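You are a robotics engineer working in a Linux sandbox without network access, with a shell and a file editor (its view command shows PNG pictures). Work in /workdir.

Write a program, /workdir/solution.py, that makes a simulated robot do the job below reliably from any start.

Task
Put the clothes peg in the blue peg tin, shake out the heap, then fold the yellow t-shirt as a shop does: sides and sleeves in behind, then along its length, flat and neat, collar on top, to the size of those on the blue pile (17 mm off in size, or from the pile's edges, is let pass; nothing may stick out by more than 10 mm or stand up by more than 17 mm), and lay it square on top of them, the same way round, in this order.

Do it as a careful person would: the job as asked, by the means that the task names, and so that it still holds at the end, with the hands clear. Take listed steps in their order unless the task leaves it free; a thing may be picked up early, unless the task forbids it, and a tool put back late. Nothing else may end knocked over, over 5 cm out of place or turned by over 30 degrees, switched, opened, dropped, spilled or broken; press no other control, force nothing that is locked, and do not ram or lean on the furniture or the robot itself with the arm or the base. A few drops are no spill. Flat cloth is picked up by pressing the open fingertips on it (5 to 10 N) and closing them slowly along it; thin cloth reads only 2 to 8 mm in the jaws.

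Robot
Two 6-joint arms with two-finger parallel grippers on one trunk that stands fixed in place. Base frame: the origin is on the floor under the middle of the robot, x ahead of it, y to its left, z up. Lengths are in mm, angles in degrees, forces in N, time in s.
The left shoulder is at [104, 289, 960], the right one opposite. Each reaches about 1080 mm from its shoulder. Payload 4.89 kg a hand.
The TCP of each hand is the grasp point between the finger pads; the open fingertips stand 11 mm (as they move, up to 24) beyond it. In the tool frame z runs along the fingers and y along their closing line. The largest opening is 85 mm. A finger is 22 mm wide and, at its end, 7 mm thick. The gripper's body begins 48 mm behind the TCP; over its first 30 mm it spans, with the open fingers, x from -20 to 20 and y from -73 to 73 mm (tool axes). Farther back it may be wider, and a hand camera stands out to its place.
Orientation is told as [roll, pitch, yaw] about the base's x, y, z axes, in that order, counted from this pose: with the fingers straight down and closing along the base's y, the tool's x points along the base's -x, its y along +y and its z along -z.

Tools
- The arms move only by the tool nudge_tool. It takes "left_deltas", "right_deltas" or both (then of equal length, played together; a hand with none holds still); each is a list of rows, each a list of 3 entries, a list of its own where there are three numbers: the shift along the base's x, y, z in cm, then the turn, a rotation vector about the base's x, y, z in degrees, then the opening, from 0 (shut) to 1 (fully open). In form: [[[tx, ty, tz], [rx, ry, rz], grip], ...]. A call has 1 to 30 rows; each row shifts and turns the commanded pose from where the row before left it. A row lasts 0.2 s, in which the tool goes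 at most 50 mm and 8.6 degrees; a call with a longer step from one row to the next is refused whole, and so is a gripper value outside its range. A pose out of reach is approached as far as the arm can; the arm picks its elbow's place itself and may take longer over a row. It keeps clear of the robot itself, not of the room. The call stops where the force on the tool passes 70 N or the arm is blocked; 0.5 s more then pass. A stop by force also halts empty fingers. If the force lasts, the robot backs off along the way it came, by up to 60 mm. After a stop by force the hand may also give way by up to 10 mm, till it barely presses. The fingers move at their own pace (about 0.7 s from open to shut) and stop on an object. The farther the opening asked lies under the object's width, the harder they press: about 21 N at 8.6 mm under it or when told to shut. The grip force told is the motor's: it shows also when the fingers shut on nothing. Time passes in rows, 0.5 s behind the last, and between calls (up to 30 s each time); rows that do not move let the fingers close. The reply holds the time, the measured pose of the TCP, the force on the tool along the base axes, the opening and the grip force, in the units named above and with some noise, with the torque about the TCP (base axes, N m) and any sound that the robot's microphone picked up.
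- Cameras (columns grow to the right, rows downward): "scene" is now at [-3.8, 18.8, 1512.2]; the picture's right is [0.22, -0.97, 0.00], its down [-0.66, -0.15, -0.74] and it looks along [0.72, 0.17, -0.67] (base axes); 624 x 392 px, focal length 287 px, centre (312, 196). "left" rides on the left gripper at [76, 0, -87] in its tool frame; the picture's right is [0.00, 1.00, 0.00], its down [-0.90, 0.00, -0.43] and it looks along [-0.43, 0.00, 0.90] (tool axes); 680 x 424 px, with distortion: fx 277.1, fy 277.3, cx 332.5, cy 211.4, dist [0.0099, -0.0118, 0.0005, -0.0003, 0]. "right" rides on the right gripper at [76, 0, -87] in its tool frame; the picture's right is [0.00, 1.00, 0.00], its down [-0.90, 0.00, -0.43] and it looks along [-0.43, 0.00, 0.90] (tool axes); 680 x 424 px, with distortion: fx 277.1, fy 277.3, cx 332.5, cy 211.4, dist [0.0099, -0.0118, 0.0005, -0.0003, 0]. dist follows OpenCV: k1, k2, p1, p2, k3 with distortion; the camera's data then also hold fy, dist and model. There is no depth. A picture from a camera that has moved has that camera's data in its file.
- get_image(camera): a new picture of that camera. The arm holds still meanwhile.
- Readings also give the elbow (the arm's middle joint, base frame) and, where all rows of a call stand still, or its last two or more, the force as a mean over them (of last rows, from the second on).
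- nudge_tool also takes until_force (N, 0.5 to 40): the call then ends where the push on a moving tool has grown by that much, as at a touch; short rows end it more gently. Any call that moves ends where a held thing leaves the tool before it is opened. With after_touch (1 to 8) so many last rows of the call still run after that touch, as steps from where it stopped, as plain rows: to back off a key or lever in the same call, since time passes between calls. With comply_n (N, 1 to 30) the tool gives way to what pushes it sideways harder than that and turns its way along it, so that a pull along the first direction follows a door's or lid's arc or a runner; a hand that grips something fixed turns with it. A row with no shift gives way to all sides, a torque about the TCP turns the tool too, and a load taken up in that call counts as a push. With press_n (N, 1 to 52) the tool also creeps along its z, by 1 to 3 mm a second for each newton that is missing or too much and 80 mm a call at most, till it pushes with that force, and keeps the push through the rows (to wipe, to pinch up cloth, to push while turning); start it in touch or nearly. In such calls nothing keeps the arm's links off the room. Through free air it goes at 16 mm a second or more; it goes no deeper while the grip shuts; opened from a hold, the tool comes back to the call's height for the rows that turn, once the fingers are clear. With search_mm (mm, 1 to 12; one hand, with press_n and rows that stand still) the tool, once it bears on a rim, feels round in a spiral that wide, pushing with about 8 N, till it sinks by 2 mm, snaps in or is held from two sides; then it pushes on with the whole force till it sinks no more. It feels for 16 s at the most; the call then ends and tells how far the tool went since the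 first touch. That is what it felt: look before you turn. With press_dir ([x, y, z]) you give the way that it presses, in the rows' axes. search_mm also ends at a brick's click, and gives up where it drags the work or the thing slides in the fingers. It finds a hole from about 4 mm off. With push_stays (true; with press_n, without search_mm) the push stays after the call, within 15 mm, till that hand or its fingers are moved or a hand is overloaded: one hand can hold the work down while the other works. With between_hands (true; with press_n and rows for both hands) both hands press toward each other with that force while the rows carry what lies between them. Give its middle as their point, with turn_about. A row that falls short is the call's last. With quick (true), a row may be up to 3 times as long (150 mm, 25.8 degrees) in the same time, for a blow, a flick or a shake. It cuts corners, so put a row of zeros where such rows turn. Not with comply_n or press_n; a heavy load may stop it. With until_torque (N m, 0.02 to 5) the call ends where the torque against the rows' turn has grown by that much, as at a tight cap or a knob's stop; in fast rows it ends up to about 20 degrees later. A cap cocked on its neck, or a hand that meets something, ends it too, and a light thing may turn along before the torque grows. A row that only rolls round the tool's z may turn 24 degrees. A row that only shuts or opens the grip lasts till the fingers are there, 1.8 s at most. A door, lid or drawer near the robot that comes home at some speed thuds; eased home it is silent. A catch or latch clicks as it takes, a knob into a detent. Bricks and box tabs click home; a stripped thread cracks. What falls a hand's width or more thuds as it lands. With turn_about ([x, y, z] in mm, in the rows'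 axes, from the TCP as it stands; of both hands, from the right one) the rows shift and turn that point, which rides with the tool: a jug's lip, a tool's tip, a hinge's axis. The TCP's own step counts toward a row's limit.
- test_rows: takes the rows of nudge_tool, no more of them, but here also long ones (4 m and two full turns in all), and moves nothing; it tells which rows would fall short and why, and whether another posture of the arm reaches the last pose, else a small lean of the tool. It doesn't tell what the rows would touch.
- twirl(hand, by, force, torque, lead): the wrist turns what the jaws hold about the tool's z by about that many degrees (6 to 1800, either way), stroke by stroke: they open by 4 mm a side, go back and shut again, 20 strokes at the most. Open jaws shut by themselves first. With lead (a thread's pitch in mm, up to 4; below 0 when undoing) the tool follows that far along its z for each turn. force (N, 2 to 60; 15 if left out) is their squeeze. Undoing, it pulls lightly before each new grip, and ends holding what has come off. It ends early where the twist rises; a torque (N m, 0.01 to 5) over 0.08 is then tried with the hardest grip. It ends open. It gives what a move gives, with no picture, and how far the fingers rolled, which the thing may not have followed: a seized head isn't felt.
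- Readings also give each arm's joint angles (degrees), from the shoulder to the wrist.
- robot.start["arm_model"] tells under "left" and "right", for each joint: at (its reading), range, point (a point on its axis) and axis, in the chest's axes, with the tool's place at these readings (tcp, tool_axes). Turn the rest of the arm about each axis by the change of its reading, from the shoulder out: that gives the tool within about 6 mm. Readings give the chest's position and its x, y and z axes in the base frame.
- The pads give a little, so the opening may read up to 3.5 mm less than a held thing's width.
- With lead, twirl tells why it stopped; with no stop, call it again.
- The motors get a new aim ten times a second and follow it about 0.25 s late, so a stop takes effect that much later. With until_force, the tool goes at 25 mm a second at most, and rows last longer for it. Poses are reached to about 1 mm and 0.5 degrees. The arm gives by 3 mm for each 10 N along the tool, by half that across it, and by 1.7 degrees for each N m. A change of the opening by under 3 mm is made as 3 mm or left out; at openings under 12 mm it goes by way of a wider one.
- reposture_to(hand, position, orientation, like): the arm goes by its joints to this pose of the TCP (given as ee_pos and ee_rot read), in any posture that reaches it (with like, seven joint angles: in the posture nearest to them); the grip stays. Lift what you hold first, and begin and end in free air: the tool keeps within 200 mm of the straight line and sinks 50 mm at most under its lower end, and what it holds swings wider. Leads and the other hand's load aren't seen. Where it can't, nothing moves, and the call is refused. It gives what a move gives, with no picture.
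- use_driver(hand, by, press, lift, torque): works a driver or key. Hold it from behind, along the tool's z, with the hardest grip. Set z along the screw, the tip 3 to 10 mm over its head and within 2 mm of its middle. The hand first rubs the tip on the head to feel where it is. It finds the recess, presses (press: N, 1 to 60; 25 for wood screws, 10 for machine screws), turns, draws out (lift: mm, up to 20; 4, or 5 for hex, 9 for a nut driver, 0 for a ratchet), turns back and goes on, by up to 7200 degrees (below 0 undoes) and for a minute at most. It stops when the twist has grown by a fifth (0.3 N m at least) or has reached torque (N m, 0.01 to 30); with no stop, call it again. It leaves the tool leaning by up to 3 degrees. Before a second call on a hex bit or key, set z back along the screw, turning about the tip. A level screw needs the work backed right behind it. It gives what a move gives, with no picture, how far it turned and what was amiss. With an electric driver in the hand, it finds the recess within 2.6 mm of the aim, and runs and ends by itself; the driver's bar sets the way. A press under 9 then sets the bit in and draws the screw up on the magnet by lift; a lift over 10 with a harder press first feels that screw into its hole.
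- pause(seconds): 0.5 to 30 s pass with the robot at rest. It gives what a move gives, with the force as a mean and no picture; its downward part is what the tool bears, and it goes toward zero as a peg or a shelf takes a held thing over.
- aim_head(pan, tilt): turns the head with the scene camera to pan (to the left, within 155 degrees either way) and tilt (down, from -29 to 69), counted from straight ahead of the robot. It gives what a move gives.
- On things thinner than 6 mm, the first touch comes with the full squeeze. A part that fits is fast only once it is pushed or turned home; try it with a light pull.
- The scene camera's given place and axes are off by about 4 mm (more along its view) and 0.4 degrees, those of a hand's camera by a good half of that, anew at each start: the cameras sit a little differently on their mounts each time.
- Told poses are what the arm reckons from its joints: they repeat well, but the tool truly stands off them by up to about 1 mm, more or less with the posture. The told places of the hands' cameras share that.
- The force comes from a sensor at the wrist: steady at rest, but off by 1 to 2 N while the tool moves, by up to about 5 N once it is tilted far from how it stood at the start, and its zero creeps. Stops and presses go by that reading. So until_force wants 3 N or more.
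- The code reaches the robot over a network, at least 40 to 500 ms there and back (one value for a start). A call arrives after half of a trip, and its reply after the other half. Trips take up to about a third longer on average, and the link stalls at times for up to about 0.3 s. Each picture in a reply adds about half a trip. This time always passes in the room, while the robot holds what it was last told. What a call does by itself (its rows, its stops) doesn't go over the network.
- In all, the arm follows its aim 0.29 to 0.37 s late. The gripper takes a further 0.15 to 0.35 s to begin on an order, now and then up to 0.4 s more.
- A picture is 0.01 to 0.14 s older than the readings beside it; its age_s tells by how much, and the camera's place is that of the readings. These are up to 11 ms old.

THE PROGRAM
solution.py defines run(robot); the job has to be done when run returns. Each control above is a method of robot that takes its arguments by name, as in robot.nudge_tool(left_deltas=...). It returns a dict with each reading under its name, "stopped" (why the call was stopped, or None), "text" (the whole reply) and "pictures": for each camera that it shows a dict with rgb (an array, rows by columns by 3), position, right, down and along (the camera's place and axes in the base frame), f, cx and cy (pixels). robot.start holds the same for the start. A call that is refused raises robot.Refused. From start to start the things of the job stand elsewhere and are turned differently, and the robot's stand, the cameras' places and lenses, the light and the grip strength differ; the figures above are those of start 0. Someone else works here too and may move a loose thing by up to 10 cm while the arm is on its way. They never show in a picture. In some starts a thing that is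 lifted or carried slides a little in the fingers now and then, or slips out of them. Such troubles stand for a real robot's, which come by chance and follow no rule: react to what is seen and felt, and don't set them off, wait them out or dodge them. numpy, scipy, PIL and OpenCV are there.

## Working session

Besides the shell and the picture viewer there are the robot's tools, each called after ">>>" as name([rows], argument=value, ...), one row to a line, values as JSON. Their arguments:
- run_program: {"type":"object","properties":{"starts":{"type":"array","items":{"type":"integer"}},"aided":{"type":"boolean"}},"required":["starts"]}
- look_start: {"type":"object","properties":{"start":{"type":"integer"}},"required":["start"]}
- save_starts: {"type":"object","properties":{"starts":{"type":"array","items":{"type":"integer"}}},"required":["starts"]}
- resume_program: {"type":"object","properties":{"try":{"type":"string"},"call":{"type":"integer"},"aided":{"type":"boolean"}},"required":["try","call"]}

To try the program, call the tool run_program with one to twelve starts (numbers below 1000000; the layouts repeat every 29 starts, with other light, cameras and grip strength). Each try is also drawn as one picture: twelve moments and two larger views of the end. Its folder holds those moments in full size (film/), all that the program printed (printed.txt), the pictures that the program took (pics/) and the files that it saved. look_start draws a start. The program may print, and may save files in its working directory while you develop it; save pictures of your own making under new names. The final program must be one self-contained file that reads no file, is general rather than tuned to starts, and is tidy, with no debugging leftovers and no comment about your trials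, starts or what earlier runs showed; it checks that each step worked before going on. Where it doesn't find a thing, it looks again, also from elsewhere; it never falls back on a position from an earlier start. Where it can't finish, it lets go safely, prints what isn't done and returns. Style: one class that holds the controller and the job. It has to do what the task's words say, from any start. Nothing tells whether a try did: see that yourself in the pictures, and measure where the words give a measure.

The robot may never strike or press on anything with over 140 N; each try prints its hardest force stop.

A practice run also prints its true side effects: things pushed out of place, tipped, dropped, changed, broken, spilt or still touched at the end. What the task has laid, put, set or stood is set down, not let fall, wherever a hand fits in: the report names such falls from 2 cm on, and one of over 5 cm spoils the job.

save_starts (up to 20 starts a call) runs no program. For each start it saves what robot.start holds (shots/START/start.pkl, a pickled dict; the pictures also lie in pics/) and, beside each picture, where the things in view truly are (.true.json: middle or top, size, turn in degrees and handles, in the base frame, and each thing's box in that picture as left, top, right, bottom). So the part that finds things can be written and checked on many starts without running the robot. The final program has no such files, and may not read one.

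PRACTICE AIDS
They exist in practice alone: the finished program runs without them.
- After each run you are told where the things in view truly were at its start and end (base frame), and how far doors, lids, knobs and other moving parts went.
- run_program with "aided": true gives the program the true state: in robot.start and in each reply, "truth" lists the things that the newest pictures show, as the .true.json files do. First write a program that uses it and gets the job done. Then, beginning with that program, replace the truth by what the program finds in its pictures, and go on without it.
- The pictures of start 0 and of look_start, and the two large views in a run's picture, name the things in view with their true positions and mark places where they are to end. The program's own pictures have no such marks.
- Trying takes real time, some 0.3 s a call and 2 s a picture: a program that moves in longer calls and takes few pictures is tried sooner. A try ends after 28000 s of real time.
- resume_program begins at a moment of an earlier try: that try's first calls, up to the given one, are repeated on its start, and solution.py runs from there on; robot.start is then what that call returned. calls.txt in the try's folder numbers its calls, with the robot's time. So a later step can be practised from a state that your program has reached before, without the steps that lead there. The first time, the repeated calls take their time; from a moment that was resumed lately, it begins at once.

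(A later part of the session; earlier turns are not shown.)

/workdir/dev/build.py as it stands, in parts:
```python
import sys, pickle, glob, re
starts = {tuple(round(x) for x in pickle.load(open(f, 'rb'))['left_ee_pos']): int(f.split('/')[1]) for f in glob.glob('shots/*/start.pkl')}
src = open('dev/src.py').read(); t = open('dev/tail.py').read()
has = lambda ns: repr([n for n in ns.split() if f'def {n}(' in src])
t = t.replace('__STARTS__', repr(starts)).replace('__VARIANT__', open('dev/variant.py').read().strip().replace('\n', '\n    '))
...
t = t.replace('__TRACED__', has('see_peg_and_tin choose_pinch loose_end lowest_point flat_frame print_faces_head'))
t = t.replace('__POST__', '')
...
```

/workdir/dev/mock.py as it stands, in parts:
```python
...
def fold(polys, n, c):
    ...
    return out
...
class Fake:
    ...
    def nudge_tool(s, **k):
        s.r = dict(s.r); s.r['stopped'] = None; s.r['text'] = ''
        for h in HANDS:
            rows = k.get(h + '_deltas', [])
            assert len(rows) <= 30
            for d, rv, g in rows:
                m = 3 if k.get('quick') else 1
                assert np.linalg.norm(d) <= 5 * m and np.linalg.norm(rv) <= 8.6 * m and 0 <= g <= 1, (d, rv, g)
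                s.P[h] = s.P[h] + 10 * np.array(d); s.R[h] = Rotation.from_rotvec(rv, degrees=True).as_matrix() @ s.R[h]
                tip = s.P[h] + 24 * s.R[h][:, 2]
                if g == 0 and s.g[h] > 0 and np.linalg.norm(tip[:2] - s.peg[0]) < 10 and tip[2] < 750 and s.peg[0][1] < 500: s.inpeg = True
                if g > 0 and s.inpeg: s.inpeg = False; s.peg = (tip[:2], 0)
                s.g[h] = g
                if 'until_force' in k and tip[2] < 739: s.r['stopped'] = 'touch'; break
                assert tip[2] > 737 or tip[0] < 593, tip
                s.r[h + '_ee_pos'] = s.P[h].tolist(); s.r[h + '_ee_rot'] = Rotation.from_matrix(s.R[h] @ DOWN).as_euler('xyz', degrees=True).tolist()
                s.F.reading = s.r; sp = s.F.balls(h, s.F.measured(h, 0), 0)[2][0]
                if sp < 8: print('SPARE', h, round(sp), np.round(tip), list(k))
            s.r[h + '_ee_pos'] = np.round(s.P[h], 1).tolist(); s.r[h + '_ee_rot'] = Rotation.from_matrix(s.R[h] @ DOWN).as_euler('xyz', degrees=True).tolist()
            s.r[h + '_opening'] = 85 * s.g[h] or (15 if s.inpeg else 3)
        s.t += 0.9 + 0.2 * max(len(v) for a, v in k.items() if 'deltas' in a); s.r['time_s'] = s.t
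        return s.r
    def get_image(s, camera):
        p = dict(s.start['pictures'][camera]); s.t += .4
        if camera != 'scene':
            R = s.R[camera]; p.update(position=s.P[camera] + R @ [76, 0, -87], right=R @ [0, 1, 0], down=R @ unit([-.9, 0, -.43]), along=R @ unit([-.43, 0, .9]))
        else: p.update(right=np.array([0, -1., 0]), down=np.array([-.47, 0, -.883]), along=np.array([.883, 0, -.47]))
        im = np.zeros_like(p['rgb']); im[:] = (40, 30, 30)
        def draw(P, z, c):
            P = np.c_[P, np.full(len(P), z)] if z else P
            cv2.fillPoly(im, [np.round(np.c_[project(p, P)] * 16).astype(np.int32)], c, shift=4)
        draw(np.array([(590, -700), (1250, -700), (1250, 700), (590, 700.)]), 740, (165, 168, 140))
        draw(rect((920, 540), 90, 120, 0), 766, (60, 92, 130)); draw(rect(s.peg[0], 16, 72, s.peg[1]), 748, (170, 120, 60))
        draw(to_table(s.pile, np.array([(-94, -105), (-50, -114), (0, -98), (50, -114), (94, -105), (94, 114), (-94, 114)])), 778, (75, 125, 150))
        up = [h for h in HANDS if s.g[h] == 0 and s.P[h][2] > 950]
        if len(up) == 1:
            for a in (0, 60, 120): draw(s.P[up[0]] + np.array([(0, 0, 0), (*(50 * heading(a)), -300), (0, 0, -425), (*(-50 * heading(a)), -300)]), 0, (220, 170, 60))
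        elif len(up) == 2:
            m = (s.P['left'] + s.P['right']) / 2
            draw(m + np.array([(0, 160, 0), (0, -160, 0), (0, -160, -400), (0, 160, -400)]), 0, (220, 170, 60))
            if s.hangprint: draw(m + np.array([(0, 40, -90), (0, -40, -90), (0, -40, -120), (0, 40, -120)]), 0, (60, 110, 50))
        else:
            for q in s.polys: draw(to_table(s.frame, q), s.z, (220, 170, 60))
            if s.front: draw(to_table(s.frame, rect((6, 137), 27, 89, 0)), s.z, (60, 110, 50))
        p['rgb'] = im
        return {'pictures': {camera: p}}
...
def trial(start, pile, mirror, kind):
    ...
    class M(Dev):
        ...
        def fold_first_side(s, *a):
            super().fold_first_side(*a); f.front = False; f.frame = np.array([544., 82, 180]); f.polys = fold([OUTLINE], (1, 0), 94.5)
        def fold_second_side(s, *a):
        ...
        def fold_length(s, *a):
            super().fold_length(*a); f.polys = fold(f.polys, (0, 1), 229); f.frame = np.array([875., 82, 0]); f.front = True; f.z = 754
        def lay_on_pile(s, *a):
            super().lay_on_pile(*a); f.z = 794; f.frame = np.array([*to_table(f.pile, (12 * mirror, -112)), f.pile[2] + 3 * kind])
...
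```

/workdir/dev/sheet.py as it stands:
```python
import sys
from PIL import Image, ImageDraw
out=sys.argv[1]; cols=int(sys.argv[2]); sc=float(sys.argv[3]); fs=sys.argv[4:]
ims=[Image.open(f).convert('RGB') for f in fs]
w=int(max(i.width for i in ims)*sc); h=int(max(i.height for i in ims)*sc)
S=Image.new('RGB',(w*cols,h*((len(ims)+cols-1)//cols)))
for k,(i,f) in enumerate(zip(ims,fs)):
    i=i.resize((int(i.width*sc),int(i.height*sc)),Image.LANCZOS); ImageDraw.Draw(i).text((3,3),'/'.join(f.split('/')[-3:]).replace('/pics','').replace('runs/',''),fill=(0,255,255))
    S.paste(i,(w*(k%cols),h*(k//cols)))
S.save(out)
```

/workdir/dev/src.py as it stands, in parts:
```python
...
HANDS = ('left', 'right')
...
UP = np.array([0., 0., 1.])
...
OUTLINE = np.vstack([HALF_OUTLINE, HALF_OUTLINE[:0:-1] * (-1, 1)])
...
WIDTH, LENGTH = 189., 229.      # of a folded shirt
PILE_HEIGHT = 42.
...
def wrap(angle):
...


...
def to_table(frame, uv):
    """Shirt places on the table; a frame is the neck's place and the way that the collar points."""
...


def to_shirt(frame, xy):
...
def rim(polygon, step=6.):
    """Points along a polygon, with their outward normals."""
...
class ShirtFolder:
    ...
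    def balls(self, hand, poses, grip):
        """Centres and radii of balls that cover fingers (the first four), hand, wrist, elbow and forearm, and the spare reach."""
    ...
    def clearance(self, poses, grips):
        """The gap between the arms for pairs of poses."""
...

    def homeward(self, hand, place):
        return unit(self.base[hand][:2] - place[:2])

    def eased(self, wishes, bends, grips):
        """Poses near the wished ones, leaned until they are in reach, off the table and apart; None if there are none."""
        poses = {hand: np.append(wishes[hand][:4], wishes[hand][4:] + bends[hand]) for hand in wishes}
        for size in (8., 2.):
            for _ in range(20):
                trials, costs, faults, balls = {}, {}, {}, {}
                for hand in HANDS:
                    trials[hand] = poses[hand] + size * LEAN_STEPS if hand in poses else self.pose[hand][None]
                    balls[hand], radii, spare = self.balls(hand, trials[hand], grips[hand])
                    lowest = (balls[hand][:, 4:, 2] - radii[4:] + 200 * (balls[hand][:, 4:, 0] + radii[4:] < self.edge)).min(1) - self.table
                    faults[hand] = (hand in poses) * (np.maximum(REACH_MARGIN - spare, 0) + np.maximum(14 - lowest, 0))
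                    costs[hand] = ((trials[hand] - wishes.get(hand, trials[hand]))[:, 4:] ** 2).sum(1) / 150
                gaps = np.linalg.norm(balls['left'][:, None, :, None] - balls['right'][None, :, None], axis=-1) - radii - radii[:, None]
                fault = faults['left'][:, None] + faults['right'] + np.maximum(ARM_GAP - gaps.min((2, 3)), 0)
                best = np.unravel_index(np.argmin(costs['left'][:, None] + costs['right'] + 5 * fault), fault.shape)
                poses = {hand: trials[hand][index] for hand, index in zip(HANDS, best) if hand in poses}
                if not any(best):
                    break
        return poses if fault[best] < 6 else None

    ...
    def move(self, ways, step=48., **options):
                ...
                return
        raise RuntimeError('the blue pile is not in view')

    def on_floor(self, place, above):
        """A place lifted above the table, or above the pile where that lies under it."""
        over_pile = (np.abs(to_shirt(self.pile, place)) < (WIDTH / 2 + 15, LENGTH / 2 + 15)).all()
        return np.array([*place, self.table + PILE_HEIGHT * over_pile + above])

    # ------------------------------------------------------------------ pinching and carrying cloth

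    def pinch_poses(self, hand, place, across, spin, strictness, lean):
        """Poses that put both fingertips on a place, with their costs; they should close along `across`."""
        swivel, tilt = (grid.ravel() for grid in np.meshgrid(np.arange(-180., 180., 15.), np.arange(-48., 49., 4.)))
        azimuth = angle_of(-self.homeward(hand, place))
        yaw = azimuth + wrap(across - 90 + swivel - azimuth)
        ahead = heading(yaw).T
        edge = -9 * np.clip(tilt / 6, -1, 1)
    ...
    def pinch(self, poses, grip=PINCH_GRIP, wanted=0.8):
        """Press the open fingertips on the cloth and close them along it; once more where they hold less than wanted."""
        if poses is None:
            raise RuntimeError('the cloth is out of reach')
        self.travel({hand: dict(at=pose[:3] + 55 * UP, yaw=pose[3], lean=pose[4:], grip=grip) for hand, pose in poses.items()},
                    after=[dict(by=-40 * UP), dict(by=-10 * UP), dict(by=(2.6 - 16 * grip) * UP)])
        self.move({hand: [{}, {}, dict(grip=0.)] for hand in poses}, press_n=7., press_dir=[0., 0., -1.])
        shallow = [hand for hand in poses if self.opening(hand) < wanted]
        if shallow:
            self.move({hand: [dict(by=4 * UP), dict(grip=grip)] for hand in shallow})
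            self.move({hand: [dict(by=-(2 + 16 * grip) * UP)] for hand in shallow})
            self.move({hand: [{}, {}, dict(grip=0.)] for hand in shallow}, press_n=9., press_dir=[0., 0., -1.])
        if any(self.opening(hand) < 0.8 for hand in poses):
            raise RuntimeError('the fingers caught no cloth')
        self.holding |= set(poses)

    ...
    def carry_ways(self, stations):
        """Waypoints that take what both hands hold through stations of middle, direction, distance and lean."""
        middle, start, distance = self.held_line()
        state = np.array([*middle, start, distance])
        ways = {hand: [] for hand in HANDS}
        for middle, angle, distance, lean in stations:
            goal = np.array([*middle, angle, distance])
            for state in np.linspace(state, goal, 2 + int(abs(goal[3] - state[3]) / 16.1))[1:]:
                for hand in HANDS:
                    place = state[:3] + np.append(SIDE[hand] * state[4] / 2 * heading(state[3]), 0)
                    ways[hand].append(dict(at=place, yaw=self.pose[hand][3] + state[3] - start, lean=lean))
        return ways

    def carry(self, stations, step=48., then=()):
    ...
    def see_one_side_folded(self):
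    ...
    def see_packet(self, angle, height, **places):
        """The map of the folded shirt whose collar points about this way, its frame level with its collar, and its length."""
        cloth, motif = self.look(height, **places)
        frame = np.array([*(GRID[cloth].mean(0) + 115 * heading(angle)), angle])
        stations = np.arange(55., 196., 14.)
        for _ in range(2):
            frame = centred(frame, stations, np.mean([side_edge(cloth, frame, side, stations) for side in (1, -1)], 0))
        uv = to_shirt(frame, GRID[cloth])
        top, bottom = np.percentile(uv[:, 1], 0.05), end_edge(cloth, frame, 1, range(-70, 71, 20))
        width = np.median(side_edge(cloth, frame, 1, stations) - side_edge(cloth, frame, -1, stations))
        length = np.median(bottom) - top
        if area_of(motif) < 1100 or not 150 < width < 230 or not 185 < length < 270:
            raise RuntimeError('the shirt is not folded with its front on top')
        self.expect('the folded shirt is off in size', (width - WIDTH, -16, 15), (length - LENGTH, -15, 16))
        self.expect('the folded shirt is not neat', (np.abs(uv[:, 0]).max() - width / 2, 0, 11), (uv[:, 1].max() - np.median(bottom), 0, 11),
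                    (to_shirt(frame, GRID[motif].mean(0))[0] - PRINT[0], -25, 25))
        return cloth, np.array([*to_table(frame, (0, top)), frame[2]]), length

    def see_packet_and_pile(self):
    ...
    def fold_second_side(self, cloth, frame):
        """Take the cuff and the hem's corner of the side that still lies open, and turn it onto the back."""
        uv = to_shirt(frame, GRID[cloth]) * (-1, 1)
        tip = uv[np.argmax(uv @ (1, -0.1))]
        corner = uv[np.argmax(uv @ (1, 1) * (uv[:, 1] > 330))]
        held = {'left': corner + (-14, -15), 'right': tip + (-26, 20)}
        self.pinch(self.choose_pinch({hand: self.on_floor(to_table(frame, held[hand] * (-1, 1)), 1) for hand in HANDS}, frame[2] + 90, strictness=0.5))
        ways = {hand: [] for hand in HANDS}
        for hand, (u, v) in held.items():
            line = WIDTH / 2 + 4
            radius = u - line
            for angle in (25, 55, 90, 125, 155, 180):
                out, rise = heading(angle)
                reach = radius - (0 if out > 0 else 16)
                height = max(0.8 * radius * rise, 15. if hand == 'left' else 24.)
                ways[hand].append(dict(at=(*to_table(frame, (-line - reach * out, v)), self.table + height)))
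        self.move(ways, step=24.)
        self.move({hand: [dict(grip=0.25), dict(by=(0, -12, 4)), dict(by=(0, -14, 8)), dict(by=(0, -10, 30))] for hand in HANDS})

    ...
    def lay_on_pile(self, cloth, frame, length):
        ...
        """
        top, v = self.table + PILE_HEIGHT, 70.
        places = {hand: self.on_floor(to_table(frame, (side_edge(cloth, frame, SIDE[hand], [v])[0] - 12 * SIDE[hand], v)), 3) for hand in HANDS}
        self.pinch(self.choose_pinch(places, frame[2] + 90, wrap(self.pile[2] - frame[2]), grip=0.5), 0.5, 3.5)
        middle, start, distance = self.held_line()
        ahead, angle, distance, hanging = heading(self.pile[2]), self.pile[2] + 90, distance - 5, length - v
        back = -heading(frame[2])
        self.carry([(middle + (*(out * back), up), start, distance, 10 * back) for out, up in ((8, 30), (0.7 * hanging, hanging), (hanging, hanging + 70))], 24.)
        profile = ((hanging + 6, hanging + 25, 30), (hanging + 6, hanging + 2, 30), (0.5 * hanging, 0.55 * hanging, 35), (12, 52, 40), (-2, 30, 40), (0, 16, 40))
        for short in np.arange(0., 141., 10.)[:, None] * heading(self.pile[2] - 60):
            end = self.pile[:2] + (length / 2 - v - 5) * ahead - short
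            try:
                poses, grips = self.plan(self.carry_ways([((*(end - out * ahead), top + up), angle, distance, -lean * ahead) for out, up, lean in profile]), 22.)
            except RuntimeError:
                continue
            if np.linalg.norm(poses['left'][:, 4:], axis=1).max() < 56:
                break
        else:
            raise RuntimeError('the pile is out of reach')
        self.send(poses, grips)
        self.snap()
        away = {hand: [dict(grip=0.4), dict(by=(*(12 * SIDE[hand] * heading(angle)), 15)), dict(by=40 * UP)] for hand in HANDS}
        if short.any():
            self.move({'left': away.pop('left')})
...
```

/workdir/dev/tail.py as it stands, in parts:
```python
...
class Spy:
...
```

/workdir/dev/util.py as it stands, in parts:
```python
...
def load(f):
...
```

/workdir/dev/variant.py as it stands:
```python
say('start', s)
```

```bash
cd /workdir; python - <<'E'
m = open('dev/mock.py').read()
m = m.replace("draw(np.array([(590, -700), (1250, -700), (1250, 700), (590, 700.)]), 740,", "if camera != 'scene' and R[2, 2] < -0.9: draw(rim(np.array([(590, -700), (1250, -700), (1250, 700), (590, 700.)]), 20)[0], 740,")
open('dev/mock.py', 'w').write(m)
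E
python dev/mock.py 2>&1 | tail -12; grep -n "ERROR\|EXPECT\|->.*#\|GAP\|^pile" /tmp/m/log.txt | cut -c1-200 | head -50; sed -n 86,125p /tmp/m/log.txt | cut -c1-220
```

```text
/workdir/dev/mock.py:62: RuntimeWarning: invalid value encountered in cast
  cv2.fillPoly(im, [np.round(np.c_[project(p, P)] * 16).astype(np.int32)], c, shift=4)
FAILED fold_second_side TimeoutError()
0 sim 901 calls 454 cpu 13.5
FAILED shake_out TimeoutError()
1 sim 903 calls 447 cpu 16.4
FAILED fold_first_side TimeoutError()
2 sim 900 calls 439 cpu 13.9
FAILED fold_first_side TimeoutError()
3 sim 902 calls 473 cpu 15.0
83:    EXPECT a side is not folded straight [0.0, (-1.5, 1.0)]
84:    -> ['#', [545.2, 84.4, 179.9]]
85:    EXPECT the open side does not lie flat [(155.5, 156.0), 247.89]
86:    -> ['#', [545.2, 84.4, 179.9]]
91:    GAP 7
96:    EXPECT a side is not folded straight [0.0, (0.5, 1.0), (-1.0, 1.0)]
97:    -> ['#', [545.2, 83.4, 180.1]]
110:    EXPECT the folded shirt is off in size [1.5, -1.64]
111:    EXPECT the folded shirt is not neat [0.66, -1.27, -1.85]
112:   ERROR see_packet the folded shirt is not neat
176:    EXPECT a side is not folded straight [0.0, (-0.5, 0.0)]
177:    -> ['#', [553.2, 81.1, 180.0]]
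178:    EXPECT the open side does not lie flat [(158.5, 162.5), 254.98]
179:    -> ['#', [553.2, 81.1, 180.0]]
184:    GAP -27
189:    EXPECT a side is not folded straight [0.0, (1.5, 2.0), (1.5, 5.0)]
190:    -> ['#', [553.2, 83.5, 179.9]]
203:    EXPECT the folded shirt is off in size [1.5, -1.63]
204:    EXPECT the folded shirt is not neat [0.64, -1.27, -1.84]
205:   ERROR see_packet the folded shirt is not neat
269:    EXPECT a side is not folded straight [0.0, (-0.5, 1.5)]
270:    -> ['#', [553.2, 81.3, 179.9]]
271:    EXPECT the open side does not lie flat [(158.5, 162.5), 254.9]
272:    -> ['#', [553.2, 81.3, 179.9]]
277:    GAP -21
282:    EXPECT a side is not folded straight [0.0, (1.5, 3.5), (1.5, 5.0)]
283:    -> ['#', [553.2, 83.5, 179.9]]
296:    EXPECT the folded shirt is off in size [1.5, -1.62]
297:    EXPECT the folded shirt is not neat [0.64, -1.28, -1.84]
298:   ERROR see_packet the folded shirt is not neat
362:    EXPECT a side is not folded straight [0.0, (-0.5, 0.0)]
363:    -> ['#', [553.2, 81.3, 179.9]]
364:    EXPECT the open side does not lie flat [(158.5, 162.5), 254.9]
365:    -> ['#', [553.2, 81.3, 179.9]]
370:    GAP -21
375:    EXPECT a side is not folded straight [0.0, (1.5, 3.5), (1.5, 5.0)]
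376:    -> ['#', [553.2, 83.5, 179.9]]
389:    EXPECT the folded shirt is off in size [1.5, -1.58]
390:    EXPECT the folded shirt is not neat [0.69, -1.19, -1.83]
391:   ERROR see_packet the folded shirt is not neat
455:    EXPECT a side is not folded straight [0.0, (-0.5, 0.0)]
456:    -> ['#', [553.2, 81.3, 179.9]]
457:    EXPECT the open side does not lie flat [(158.5, 162.5), 254.9]
458:    -> ['#', [553.2, 81.3, 179.9]]
463:    GAP -21
468:    EXPECT a side is not folded straight [0.0, (1.5, 2.0), (-0.5, 5.0)]
469:    -> ['#', [553.2, 83.6, 179.9]]
482:    EXPECT the folded shirt is off in size [1.5, -1.51]
483:    EXPECT the folded shirt is not neat [1.02, -0.97, -1.93]
484:   ERROR see_packet the folded shirt is not neat
    -> ['#', [545.2, 84.4, 179.9]]
== fold_second_side ['#', [545.2, 84.4, 179.9]] {} t=133
    choose_pinch -> {'left': [967.4, 224.0, 744.1, -0.1, -20.0, 0.0], 'right': [685.2, 305.9, 746.3, -0.1, -36.0, 0.1]}
n=73 t=137.8 real=2 rows=[12, 12] [] stop=None L [959.3, 224.1, 770.0] F[0.0, 0.0, 0.0] o=34.0 R [671.1, 305.9, 769.0] F[0.0, 0.0, 0.0] o=34.0 
n=74 t=139.3 real=2 rows=[3, 3] ['press_n', 'press_dir'] stop=None L [959.3, 224.1, 770.0] F[0.0, 0.0, 0.0] o=3 R [671.1, 305.9, 769.0] F[0.0, 0.0, 0.0] o=3 
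    GAP 7
n=75 t=144.0 real=2 rows=[19, 19] [] stop=None L [950.5, 155.7, 779.6] F[0.0, 0.0, 0.0] o=3 R [663.3, 75.3, 785.5] F[0.0, 0.0, 0.0] o=3 
n=76 t=145.7 real=2 rows=[4, 4] [] stop=None L [950.5, 119.7, 821.6] F[0.0, 0.0, 0.0] o=21.25 R [663.3, 39.3, 827.5] F[0.0, 0.0, 0.0] o=21.25 
== see_strip [[1, -1]] {} t=145
n=77 t=148.2 real=2 rows=[8, 8] [] stop=None L [777.4, 220.0, 1095.9] F[0.0, 0.0, 0.0] o=85.0 R [677.5, 0.0, 1096.0] F[0.0, 0.0, 0.0] o=85.0 
    EXPECT a side is not folded straight [0.0, (0.5, 1.0), (-1.0, 1.0)]
    -> ['#', [545.2, 83.4, 180.1]]
== fold_length ['#', [545.2, 83.4, 180.1]] {} t=148
n=80 t=153.5 real=2 rows=[18, 18] [] stop=None L [496.9, 160.2, 739.8] F[0.0, 0.0, 0.0] o=76.5 R [497.0, 5.8, 739.1] F[0.0, 0.0, 0.0] o=76.5 
n=81 t=155.2 real=2 rows=[4, 4] [] stop=None L [566.9, 160.3, 739.8] F[0.0, 0.0, 0.0] o=76.5 R [567.0, 6.0, 739.1] F[0.0, 0.0, 0.0] o=76.5 
n=82 t=156.7 real=2 rows=[3, 3] [] stop=None L [566.9, 160.3, 756.8] F[0.0, 0.0, 0.0] o=3 R [567.0, 6.0, 756.1] F[0.0, 0.0, 0.0] o=3 
n=84 t=162.6 real=2 rows=[23, 23] [] stop=None L [827.3, 160.2, 791.7] F[0.0, 0.0, 0.0] o=3 R [826.8, 4.8, 791.8] F[0.0, 0.0, 0.0] o=3 
n=86 t=165.7 real=2 rows=[9, 9] [] stop=None L [890.7, 160.3, 839.9] F[0.0, 0.0, 0.0] o=25.5 R [887.7, 1.6, 839.6] F[0.0, 0.0, 0.0] o=25.5 
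n=87 t=169.4 real=2 rows=[14] [] stop=None L [717.4, 190.0, 1015.9] F[0.0, 0.0, 0.0] o=85.0 R [887.7, 1.6, 839.6] F[0.0, 0.0, 0.0] o=25.5 
== find_pile [] {} t=169
n=88 t=173.1 real=2 rows=[14] [] stop=None L [717.4, 190.0, 1015.9] F[0.0, 0.0, 0.0] o=85.0 R [754.1, -382.1, 1076.0] F[0.0, 0.0, 0.0] o=85.0 
    -> [831.3, -381.5, -22.0]
== see_packet [0.0, 14.0] {'left': [720, 190, 250], 'right': [700, -50, 250]} t=173
n=90 t=176.0 real=2 rows=[8, 8] [] stop=None L [717.4, 190.0, 1015.9] F[0.0, 0.0, 0.0] o=85.0 R [697.5, -50.0, 1016.0] F[0.0, 0.0, 0.0] o=85.0 
    EXPECT the folded shirt is off in size [1.5, -1.64]
    EXPECT the folded shirt is not neat [0.66, -1.27, -1.85]
   ERROR see_packet the folded shirt is not neat
== let_go [] {} t=175
n=93 t=177.9 real=2 rows=[1, 1] [] stop=None L [717.4, 190.0, 1015.9] F[0.0, 0.0, 0.0] o=85.0 R [697.5, -50.0, 1016.0] F[0.0, 0.0, 0.0] o=85.0 
n=95 t=179.6 real=2 rows=[4, 4] [] stop=None L [692.4, 310.0, 1135.9] F[0.0, 0.0, 0.0] o=85.0 R [657.5, 30.0, 1136.0] F[0.0, 0.0, 0.0] o=85.0 
    find_hem -> [[[859.5, 175.5], [648.2, 175.0]], 5.64]
    flat_frame -> None
    find_frame -> [[884.4, 81.8, 0.3], 0.46]
== shake_out ['#'] {} t=179
    loose_end -> [[667.1, 156.9], 135.0]
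n=98 t=183.7 real=3 rows=[12] [] stop=None L [692.4, 310.0, 1135.9] F[0.0, 0.0, 0.0] o=85.0 R [560.3, -149.7, 982.3] F[0.0, 0.0, 0.0] o=85.0 
    choose_pinch -> {'left': [667.1, 156.9, 742.0, 45.0, 0.0, 0.0]}
n=99 t=186.8 real=3 rows=[11] [] stop=None L [667.0, 156.9, 769.3] F[0.0, 0.0, 0.0] o=34.0 R [560.3, -149.7, 982.3] F[0.0, 0.0, 0.0] o=85.0 
n=100 t=188.3 real=3 rows=[3] ['press_n', 'press_dir'] stop=None L [667.0, 156.9, 769.3] F[0.0, 0.0, 0.0] o=3 R [560.3, -149.7, 982.3] F[0.0, 0.0, 0.0] o=85.0 
n=101 t=193.0 real=3 rows=[19] [] stop=None L [763.3, 96.7, 1396.2] F[0.0, 0.0, 0.0] o=3 R [560.3, -149.7, 982.3] F[0.0, 0.0, 0.0] o=85.0 
```

```bash
cd /workdir; python - <<'E'
s = open('dev/src.py').read()
s = s.replace("(np.abs(uv[:, 0]).max() - width / 2, 0, 11), (uv[:, 1].max() - np.median(bottom), 0, 11),", "(np.abs(uv[:, 0]).max() - width / 2, -11, 11), (uv[:, 1].max() - np.median(bottom), -11, 11),")
open('dev/src.py', 'w').write(s)
E
python dev/build.py; cat > dev/t17.py <<'E'
import sys; sys.path.insert(0, '/workdir/dev')
from mock import *
import mock
for y in (10, 33, 55, 82):
  for x, a in ((535, 180), (555, 180), (545, 175), (545, 185)):
    f = Fake(0, np.array([826, -380, -22.]))
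    f.front = False; f.frame = np.array([x, y, a], float); f.polys = fold([OUTLINE], (1, 0), 94.5)
    gaps = []
    class M(Dev):
        def send(s, poses, grips, **k):
            P = {**s.pose, **poses}
            g = s.clearance(P, {h: max(grips.get(h, [s.grip[h]])) for h in HANDS}); gaps.append(round(g.min()))
            if g.min() < 8 and y == 82 and a == 175: print(np.c_[g, P['left'], P['right']].round().astype(int))
            return super().send(poses, grips, **k)
    d = M(Spy(f)); d.stage = ''; d.edge = 590.; d.pile = f.pile
    try: d.fold_second_side(*d.see_one_side_folded())
    except Exception as e: print(repr(e))
    print(x, y, a, gaps)
E
python dev/t17.py 2>&1 | grep -v Warn
```

```text
535 10 180 [110, 14, 31, 15, 94]
555 10 180 [110, 14, 34, 16, 88]
545 10 175 [110, 15, 30, 15, 102]
545 10 185 [110, 16, 26, 14, 107]
535 33 180 [110, 14, 26, 15, 108]
555 33 180 [110, 16, 27, 14, 101]
545 33 175 [110, 15, 31, 17, 101]
545 33 185 [110, 17, 34, 14, 101]
535 55 180 [110, 16, 26, -13, 80]
555 55 180 [110, 14, 30, 14, 92]
545 55 175 [110, 16, 29, 14, 101]
545 55 185 [110, 16, 28, 16, 98]
535 82 180 [110, 19, 35, 11, 74]
555 82 180 [110, 20, 30, 15, 120]
545 82 175 [110, 17, 32, 14, 107]
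545 82 185 [110, 22, 30, 15, 107]
```

```bash
cd /workdir; sed -i 's/if g.min() < 8 and y == 82 and a == 175:/if g.min() < 8:/' dev/t17.py; python dev/t17.py 2>&1 | grep -v Warn | sed -n 9,36p
```

```text
[[ 26 960 198 743   0 -20   0 676 280 745   0 -32   0]
 [ 17 955 196 749   0 -20   0 672 274 763   0 -32   0]
 [ 15 951 194 755   0 -24   2 668 268 782   0 -30   0]
 [ 12 951 192 757   0 -24   1 668 261 789   0 -34   4]
 [ 14 951 189 759   0 -24   0 668 255 795   0 -38   8]
 [ 14 951 185 763   0 -26   2 668 241 808   0 -40  12]
 [ 14 951 180 768   0 -28   2 668 227 821   0 -48  10]
 [ -6 951 178 768   0 -27   1 668 223 823   0 -42   6]
 [-13 951 177 768   0 -27   1 668 218 824   0 -36   3]
 [ -5 951 175 769   0 -26   0 668 214 825   0 -30  -1]
 [ 14 951 174 769   0 -26   0 668 209 826   0 -24  -4]
 [ 15 951 168 771   0 -22   2 668 191 830   0 -24  -4]
 [ 14 951 162 772   0 -22   2 668 173 835   0 -26  -4]
 [ 16 951 156 774   0 -22   2 668 156 839   0 -28  -4]
 [ 15 951 151 772   0 -22   0 668 135 833   0 -30  -2]
 [ 15 951 146 770   0 -20   0 668 114 827   0 -32   0]
 [ 29 951 141 768   0 -20   0 668  94 821   0 -32   0]
 [ 40 951 138 763   0 -20   0 668  81 808   0 -32   0]
 [ 52 951 135 759   0 -20   0 668  69 795   0 -32   0]
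 [ 65 951 132 755   0 -20   0 668  57 782   0 -32   0]
 [ 80 951 130 755   0 -20   0 668  47 764   0 -32   0]]
535 55 180 [110, 16, 26, -13, 80]
555 55 180 [110, 14, 30, 14, 92]
545 55 175 [110, 16, 29, 14, 101]
545 55 185 [110, 16, 28, 16, 98]
535 82 180 [110, 19, 35, 11, 74]
555 82 180 [110, 20, 30, 15, 120]
545 82 175 [110, 17, 32, 14, 107]
```

```bash
cd /workdir; python - <<'E'
s = open('dev/src.py').read()
a = s.index("        ways = {hand: [] for hand in HANDS}\n        for hand, (u, v) in held.items():"); b = s.index("        self.move(ways, step=24.)")
s = s[:a] + '''        ways = {hand: [] for hand in HANDS}
        for hand, angles, least in (('left', (10, 30, 70, 115, 155, 180), 15.), ('right', (25, 55, 90, 125, 155, 180), 24.)):
            line = WIDTH / 2 + 4
            radius, v = held[hand] - (line, 0)
            for out, rise in map(heading, angles):
                place = to_table(frame, (-line - (radius - 16 * (out <= 0)) * out, v))
                ways[hand].append(dict(at=(*place, self.table + max(0.8 * radius * rise, least))))
        ways['right'][0]['lean'] = (-26., -14.)      # to pass under the left forearm
''' + s[b:]
open('dev/src.py', 'w').write(s)
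E
python dev/build.py; sed -i 's/if g.min() < 8:/if g.min() < 8 or (y, x, a) == (33, 535, 180) and len(g) > 14:/' dev/t17.py; python dev/t17.py 2>&1 | grep -v Warn
```

```text
535 10 180 [110, 14, 31, 27, 119]
555 10 180 [110, 14, 34, 30, 103]
545 10 175 [110, 15, 30, 30, 119]
545 10 185 [110, 16, 26, 19, 138]
[[ 26 960 176 743   0 -16   0 676 258 743  15 -19  -5]
 [ 21 955 176 749   0 -16   0 672 251 762  15 -23 -10]
 [ 18 951 175 755   0 -16   0 668 245 781  15 -26 -14]
 [ 16 951 174 756   0 -16   0 668 231 794  15 -26 -14]
 [ 16 951 172 756   0 -16   0 668 218 807  15 -26 -14]
 [ 18 951 170 757   0 -16   0 668 204 820  15 -26 -14]
 [ 29 951 163 762   0 -16   0 668 181 826  15 -26 -14]
 [ 43 951 155 767   0 -16   0 667 158 831  15 -26 -14]
 [ 57 951 148 772   0 -16   0 667 134 837  15 -26 -14]
 [ 71 951 139 772   0 -16   0 667 114 831  15 -26 -14]
 [ 85 951 130 772   0 -16   0 667  94 826  15 -26 -14]
 [ 99 951 122 771   0 -16   0 667  74 820  15 -26 -14]
 [107 951 117 766   0 -16   0 667  62 807  15 -26 -14]
 [114 951 113 760   0 -16   0 667  50 794  15 -26 -14]
 [121 951 109 755   0 -16   0 667  38 781  15 -26 -14]
 [133 951 106 755   0 -16   0 667  29 764  15 -26 -14]]
535 33 180 [110, 14, 26, 16, 133]
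555 33 180 [110, 16, 27, 22, 116]
545 33 175 [110, 15, 31, 23, 113]
545 33 185 [110, 17, 34, 18, 137]
535 55 180 [110, 16, 26, 19, 117]
555 55 180 [110, 14, 30, 25, 99]
545 55 175 [110, 16, 29, 18, 113]
545 55 185 [110, 16, 28, 15, 134]
535 82 180 [110, 19, 35, 15, 113]
555 82 180 [110, 20, 30, 14, 123]
545 82 175 [110, 17, 32, 14, 111]
545 82 185 [110, 22, 30, 15, 132]
```

```bash
cd /workdir; sed -i 's/np.array(\[544., 82, 180\])/np.array([544., 33, 180])/; s/np.array(\[875., 82, 0\])/np.array([875., 42, 0])/' dev/mock.py; python dev/mock.py 2>&1 | grep -v "Warn\|fillPoly"; grep -n "ERROR\|GAP\|^pile\|square on" /tmp/m/log.txt | cut -c1-200 | head -50
cat > dev/t18.py <<'E'
import sys, json, glob; sys.path.insert(0, '/workdir/dev')
from mock import *
for st in range(29):
    th = json.load(open(glob.glob(f'/workdir/shots/{st}/pics/*scene.true.json')[0]))['things']
    b = max((t for t in th if 'folded' in t['name']), key=lambda t: t['centre'][2], default=None)
    if b is None: print(st, 'none'); continue
    pile = np.array([*b['centre'][:2], wrap(2 * (b['yaw'] + 90)) / 2])
    f = Fake(st, pile)
    f.front = True; f.frame = np.array([875, 42, 0], float); f.z = 754; f.polys = fold(fold(fold([OUTLINE], (1, 0), 94.5), (-1, 0), 94.5), (0, 1), 229)
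    log = []
    class M(Dev):
        def send(s, poses, grips, **k):
            P = {**s.pose, **poses}
            g = s.clearance(P, {h: max(grips.get(h, [s.grip[h]])) for h in HANDS})
            if s.stage == 'lay_on_pile': log.append((round(g.min()), {h: p for h, p in poses.items()}))
            return super().send(poses, grips, **k)
    d = M(Spy(f)); d.stage = ''; d.edge = 590.; d.pile = f.pile
    seen = d.see_packet_and_pile(); t = time.process_time()
    try: d.lay_on_pile(*seen)
    except Exception as e: print(repr(e))
    P = log[3][1]
    print(st, pile.round(), 'gap', min(g for g, _ in log), 'cpu %.1f' % (time.process_time() - t), 'short', round(np.linalg.norm(log[5][1]['right'][-1] - log[5][1]['right'][0])) if len(log) > 5 else 0, 'lean L', P['left'][-1, 4:].round(), 'R', P['right'][-1, 4:].round())
E
python dev/t18.py 2>&1 | grep -v "Warn\|fillPoly"
```

```text
Done.
0 sim 221 calls 116 cpu 3.2
Done.
1 sim 274 calls 140 cpu 3.8
Done.
2 sim 253 calls 127 cpu 3.4
Done.
3 sim 242 calls 126 cpu 3.1
142:    EXPECT the shirt does not lie square on the pile [2.53]
318:    EXPECT the shirt does not lie square on the pile [2.87]
478:    EXPECT the shirt does not lie square on the pile [1.26]
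596:    GAP 11
638:    EXPECT the shirt does not lie square on the pile [3.1]
0 none
1 none
2 none
3 none
AssertionError(array([804.58698042, 127.1666456 , 736.6       ]))
4 [ 768. -245.   25.] gap 20 cpu 0.1 short 0 lean L [0. 0.] R [0. 0.]
AssertionError(array([804.58698042, 127.1666456 , 736.6       ]))
5 [ 747. -334.    2.] gap 20 cpu 0.1 short 0 lean L [0. 0.] R [0. 0.]
6 none
AssertionError(array([804.58698042, 127.1666456 , 736.6       ]))
7 [ 789. -245.  -25.] gap 20 cpu 0.1 short 0 lean L [0. 0.] R [0. 0.]
AssertionError(array([804.58698042, 127.1666456 , 736.6       ]))
8 [ 781. -363.  -19.] gap 20 cpu 0.1 short 0 lean L [0. 0.] R [0. 0.]
AssertionError(array([804.58698042, 127.1666456 , 736.6       ]))
9 [ 737. -239.    2.] gap 20 cpu 0.1 short 0 lean L [0. 0.] R [0. 0.]
AssertionError(array([804.58698042, 127.1666456 , 736.6       ]))
10 [ 842. -242.   22.] gap 20 cpu 0.1 short 0 lean L [0. 0.] R [0. 0.]
AssertionError(array([804.58698042, 127.1666456 , 736.6       ]))
11 [ 758. -248.    5.] gap 20 cpu 0.1 short 0 lean L [0. 0.] R [0. 0.]
AssertionError(array([804.58698042, 127.1666456 , 736.6       ]))
12 [ 844. -220.  -10.] gap 20 cpu 0.1 short 0 lean L [0. 0.] R [0. 0.]
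13 none
14 none
15 none
AssertionError(array([804.58698042, 127.1666456 , 736.6       ]))
16 [ 803. -256.  -10.] gap 20 cpu 0.1 short 0 lean L [0. 0.] R [0. 0.]
AssertionError(array([804.58698042, 127.1666456 , 736.6       ]))
17 [ 816. -248.   17.] gap 20 cpu 0.1 short 0 lean L [0. 0.] R [0. 0.]
18 none
19 none
AssertionError(array([804.58698042, 127.1666456 , 736.6       ]))
20 [ 786. -233.   -4.] gap 20 cpu 0.1 short 0 lean L [0. 0.] R [0. 0.]
21 none
22 none
23 none
AssertionError(array([804.58698042, 127.1666456 , 736.6       ]))
24 [ 774. -251.   14.] gap 20 cpu 0.1 short 0 lean L [0. 0.] R [0. 0.]
25 none
26 none
27 none
28 none
```

```bash
cd /workdir; python - <<'E'
s = open('dev/src.py').read()
s = s.replace('''            self.move({hand: [dict(by=4 * UP), dict(grip=grip)] for hand in shallow})
            self.move({hand: [dict(by=-(2 + 16 * grip) * UP)] for hand in shallow})
''', '''            self.move({hand: [dict(by=5 * UP), dict(grip=grip), {}, {}, dict(at=poses[hand][:3] + UP)] for hand in shallow})
''')
open('dev/src.py', 'w').write(s)
t = open('dev/t18.py').read()
a = t.index("for st in range(29):"); b = t.index("    f = Fake(st, pile)")
t = t[:a] + "import itertools\nfor pile in itertools.product((740, 800, 860), (-225, -310, -395), (-25, 0, 25)):\n    pile = np.array(pile, float); st = 0\n" + t[b:]
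open('dev/t18.py', 'w').write(t)
m = open('dev/mock.py').read().replace("(15 if s.inpeg else 3)", "(15 if s.inpeg else 4)"); open('dev/mock.py', 'w').write(m)
E
python dev/build.py; python dev/t18.py 2>&1 | grep -v "Warn\|fillPoly"; grep -h "^pile" runs/01[1-3]*/log.txt | sort | uniq | cut -c1-40 | awk 'NR%2==0' | tr '\n' ' '
```

```text
0 [ 740. -225.  -25.] gap 20 cpu 0.1 short 0 lean L [-36.  17.] R [-36.  17.]
0 [ 740. -225.    0.] gap 20 cpu 0.1 short 0 lean L [-40.   0.] R [-40.   0.]
0 [ 740. -225.   25.] gap 20 cpu 0.1 short 0 lean L [-36. -17.] R [-36. -17.]
0 [ 740. -310.  -25.] gap 20 cpu 0.1 short 0 lean L [-36.  17.] R [-36.  17.]
0 [ 740. -310.    0.] gap 20 cpu 0.1 short 0 lean L [-40.   0.] R [-40.   0.]
0 [ 740. -310.   25.] gap 14 cpu 0.2 short 0 lean L [-36. -17.] R [-36. -17.]
0 [ 740. -395.  -25.] gap 20 cpu 0.2 short 0 lean L [-38.  33.] R [-36.  17.]
0 [ 740. -395.    0.] gap 20 cpu 0.2 short 0 lean L [-42.  10.] R [-40.   0.]
0 [ 740. -395.   25.] gap 17 cpu 0.2 short 0 lean L [-44.  -3.] R [-36. -17.]
0 [ 800. -225.  -25.] gap 20 cpu 0.1 short 0 lean L [-36.  17.] R [-36.  17.]
0 [ 800. -225.    0.] gap 20 cpu 0.1 short 0 lean L [-40.   0.] R [-40.   0.]
0 [ 800. -225.   25.] gap 20 cpu 0.1 short 0 lean L [-36. -17.] R [-36. -17.]
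0 [ 800. -310.  -25.] gap 20 cpu 0.1 short 0 lean L [-40.  21.] R [-36.  17.]
0 [ 800. -310.    0.] gap 20 cpu 0.1 short 0 lean L [-40.   2.] R [-40.   0.]
0 [ 800. -310.   25.] gap 19 cpu 0.2 short 0 lean L [-40. -11.] R [-36. -17.]
0 [ 800. -395.  -25.] gap 20 cpu 0.5 short 60 lean L [-42.  29.] R [-36.  17.]
0 [ 800. -395.    0.] gap 20 cpu 0.2 short 0 lean L [-42.  34.] R [-40.   0.]
0 [ 800. -395.   25.] gap 20 cpu 0.2 short 0 lean L [-40.  13.] R [-36. -17.]
0 [ 860. -225.  -25.] gap 20 cpu 0.1 short 0 lean L [-38.  19.] R [-36.  17.]
0 [ 860. -225.    0.] gap 20 cpu 0.1 short 0 lean L [-40.   0.] R [-40.   0.]
0 [ 860. -225.   25.] gap 20 cpu 0.1 short 0 lean L [-36. -15.] R [-36. -17.]
0 [ 860. -310.  -25.] gap 20 cpu 0.4 short 50 lean L [-42.  27.] R [-36.  17.]
0 [ 860. -310.    0.] gap 20 cpu 0.2 short 0 lean L [-44.  22.] R [-40.   0.]
0 [ 860. -310.   25.] gap 20 cpu 0.2 short 0 lean L [-48.   1.] R [-36. -17.]
0 [ 860. -395.  -25.] gap 20 cpu 0.8 short 120 lean L [-44.  31.] R [-36.  17.]
0 [ 860. -395.    0.] gap 20 cpu 0.7 short 50 lean L [-46.  28.] R [-40.   0.]
0 [ 860. -395.   25.] gap 20 cpu 0.5 short 20 lean L [-42.  23.] R [-36. -17.]
pile [[731.0, -239.5, 2.0], 177.58, 215. pile [[740.6, -325.9, 1.5], 181.3, 214.3 pile [[757.5, -249.2, 6.1], 176.1, 205.3 pile [[765.0, -246.0, 26.6], 177.2, 215. pile [[773.6, -363.2, -18.4], 179.35, 21 pile [[785.2, -241.1, -24.9], 180.74, 21 pile [[799.2, -255.0, -9.9], 177.82, 214 pile [[803.5, -368.6, 22.7], 181.76, 214 pile [[819.0, -382.0, 0.0], 181.0, 215.0 pile [[822.3, -217.9, -8.5], 176.43, 212 pile [[823.9, -380.3, -14.6], 180.05, 21 pile [[824.6, -380.4, -14.0], 179.99, 21 pile [[827.3, -305.7, -30.3], 177.27, 21 pile [[833.9, -299.4, -3.7], 175.5, 211. pile [[837.4, -223.6, -9.9], 177.48, 213 pile [[847.2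, -305.6, 18.4], 180.62, 217 
```

```bash
cd /workdir; python - <<'E'
import pickle
s = pickle.load(open('shots/4/start.pkl','rb'))
for h in ('left','right'): print(h, s['arm_model'][h]['at'], s['arm_model'][h]['range'], s[h+'_ee_rot'])
E
d=$(ls -d runs/023*); python dev/sheet.py dev/v.png 3 1.0 $d/pics/201_scene.png $d/pics/205_scene.png $d/pics/206_left.png $d/pics/197_scene.png $d/pics/203_right.png $d/pics/207_right.png
```

```text
left [-14.8, 2.26, 0.0, 98.48, 100.7, 89.98, -14.8] [[-170.0, 170.0], [-95.0, 112.0], [0.0, 0.0], [2.0, 164.0], [-66.0, 273.0], [-170.0, 170.0], [-175.0, 175.0]] [0.0, 0.0, 0.0]
right [22.31, 14.27, 0.0, 85.52, 99.8, 90.01, 22.3] [[-170.0, 170.0], [-95.0, 112.0], [0.0, 0.0], [2.0, 164.0], [-66.0, 273.0], [-170.0, 170.0], [-175.0, 175.0]] [0.0, 0.0, 0.0]
```

View /workdir/dev/v.png

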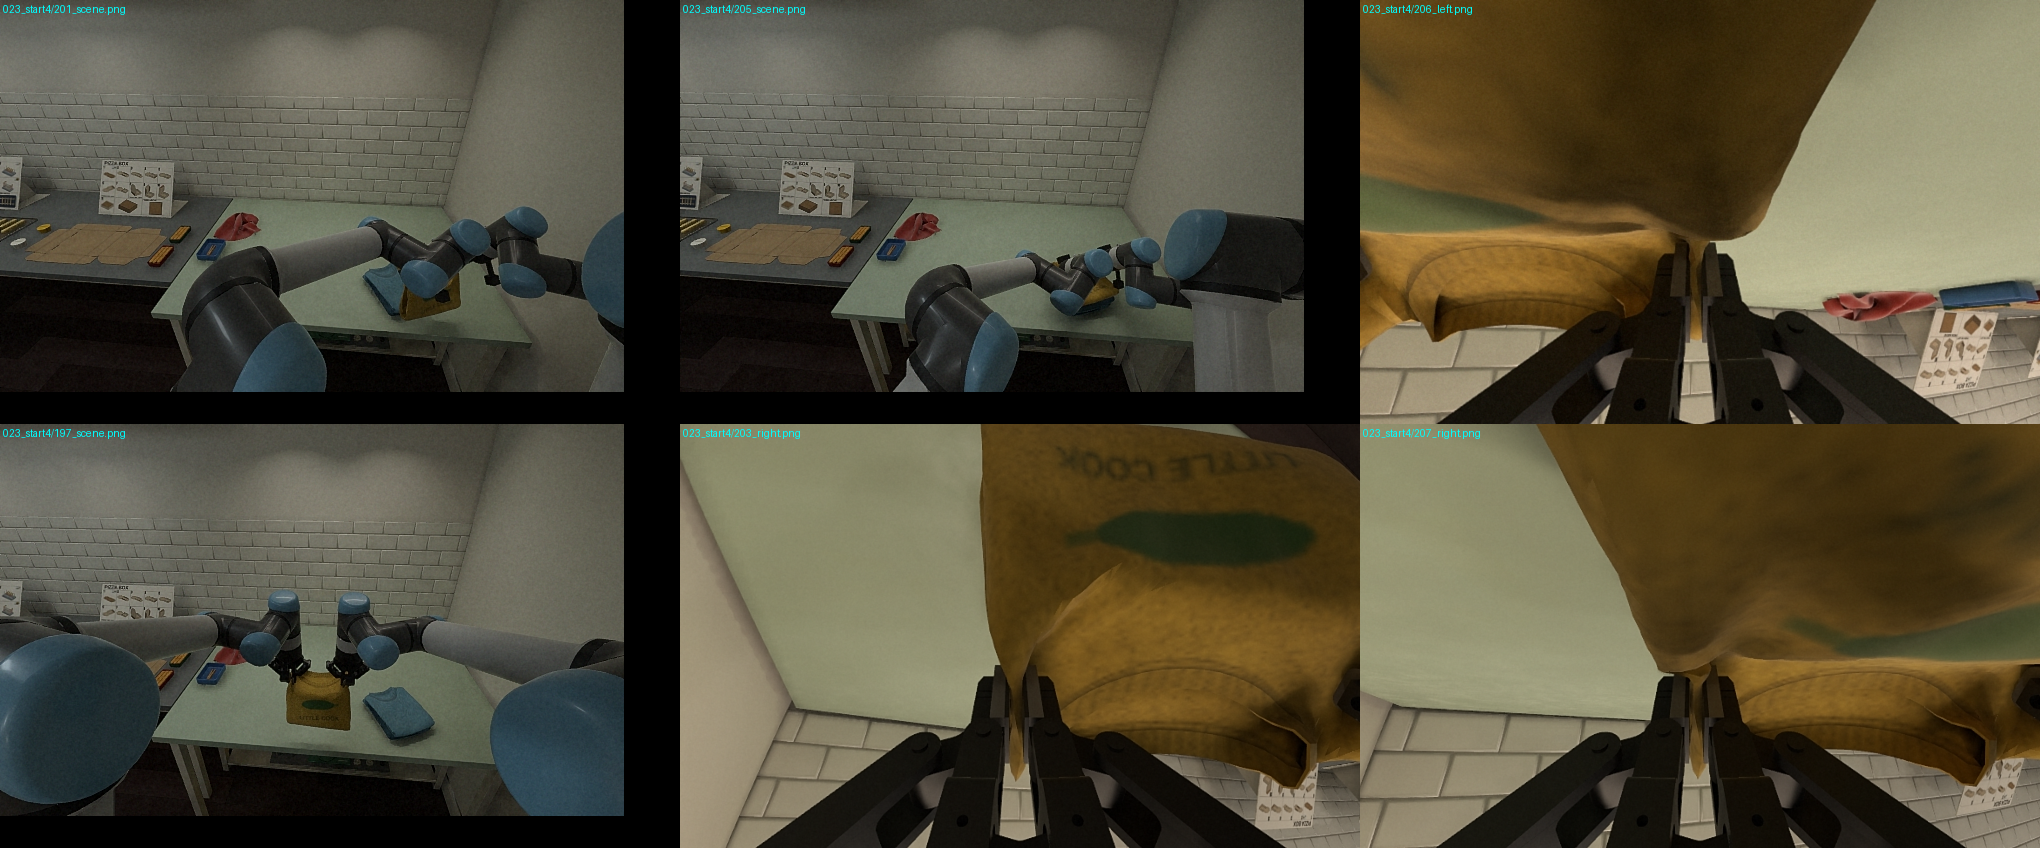

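```bash
cd /workdir; python - <<'E'
s = open('dev/src.py').read()
def sub(a, b):
    global s
    assert s.count(a) == 1, a
    s = s.replace(a, b)
sub("lowest = (balls[hand][:, 4:, 2] - radii[4:] + 200 * (balls[hand][:, 4:, 0] + radii[4:] < self.edge)).min(1) - self.table",
    "lowest = (balls[hand][..., 2] - radii - self.floor(balls[hand][..., :2], radii))[:, 4:].min(1)")
a = s.index("    def on_floor(self, place, above):"); b = s.index("    # ------------------------------------------------------------------ pinching")
s = s[:a] + s[b:]
sub("    def homeward(self, hand, place):", '''    def floor(self, places, margin):
        """The height of what lies under these places, or within a margin of them: the pile, the table or nothing."""
        height = self.table * (places[..., 0] + margin > self.edge)
        if self.pile is None:
            return height
        return height + PILE_HEIGHT * ((np.abs(to_shirt(self.pile, places)) - (WIDTH / 2, LENGTH / 2)).max(-1) < margin)

    def on_floor(self, place, above):
        return np.array([*place, max(self.floor(place, 15.), self.table) + above])

    def homeward(self, hand, place):''')
sub("profile = ((hanging + 6, hanging + 25, 30), (hanging + 6, hanging + 2, 30), (0.5 * hanging, 0.55 * hanging, 35), (12, 52, 40), (-2, 30, 40), (0, 16, 40))",
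    "profile = ((hanging + 6, hanging + 25, 30), (hanging + 6, hanging + 2, 30), (0.5 * hanging, 0.55 * hanging, 35), (12, 52, 38), (-2, 30, 38), (0, 19, 36))")
sub("axis=1).max() < 56:", "axis=1).max() < 58:")
open('dev/src.py', 'w').write(s)
E
python dev/build.py; python dev/t18.py 2>&1 | grep -v "Warn\|fillPoly" | sed -n '7,9p;13,40p'
```

```text
0 [ 740. -395.  -25.] gap 20 cpu 0.2 short 0 lean L [-31.  37.] R [-33.  15.]
0 [ 740. -395.    0.] gap 20 cpu 0.2 short 0 lean L [-42.  10.] R [-36.   0.]
0 [ 740. -395.   25.] gap 17 cpu 0.2 short 0 lean L [-41.  -1.] R [-33. -15.]
0 [ 800. -310.  -25.] gap 20 cpu 0.2 short 0 lean L [-39.  21.] R [-33.  15.]
0 [ 800. -310.    0.] gap 20 cpu 0.2 short 0 lean L [-40.   2.] R [-36.   0.]
0 [ 800. -310.   25.] gap 19 cpu 0.2 short 0 lean L [-37.  -9.] R [-33. -15.]
0 [ 800. -395.  -25.] gap 20 cpu 0.5 short 50 lean L [-45.  35.] R [-33.  15.]
0 [ 800. -395.    0.] gap 20 cpu 0.3 short 0 lean L [-38.  36.] R [-36.   0.]
0 [ 800. -395.   25.] gap 20 cpu 0.3 short 0 lean L [-47.  11.] R [-33. -15.]
0 [ 860. -225.  -25.] gap 20 cpu 0.2 short 0 lean L [-37.  19.] R [-33.  15.]
0 [ 860. -225.    0.] gap 20 cpu 0.1 short 0 lean L [-36.   0.] R [-36.   0.]
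0 [ 860. -225.   25.] gap 20 cpu 0.2 short 0 lean L [-35. -13.] R [-33. -15.]
0 [ 860. -310.  -25.] gap 20 cpu 0.5 short 50 lean L [-43.  27.] R [-33.  15.]
0 [ 860. -310.    0.] gap 20 cpu 0.2 short 0 lean L [-42.  24.] R [-36.   0.]
0 [ 860. -310.   25.] gap 20 cpu 0.3 short 0 lean L [-41.   5.] R [-33. -15.]
0 [ 860. -395.  -25.] gap 20 cpu 0.9 short 120 lean L [-47.  29.] R [-33.  15.]
0 [ 860. -395.    0.] gap 20 cpu 0.7 short 50 lean L [-46.  28.] R [-36.   0.]
0 [ 860. -395.   25.] gap 20 cpu 0.4 short 10 lean L [-43.  31.] R [-33. -15.]
```

```bash
cd /workdir; python dev/mock.py 2>&1 | grep -v "Warn\|fillPoly"; python dev/dry.py fold_second_side,fold_length,lay_on_pile,square_up,find_pile
```

```text
Done.
0 sim 216 calls 113 cpu 3.2
Done.
1 sim 270 calls 137 cpu 3.7
Done.
2 sim 249 calls 124 cpu 3.4
Done.
3 sim 238 calls 123 cpu 3.1
90 segments
```

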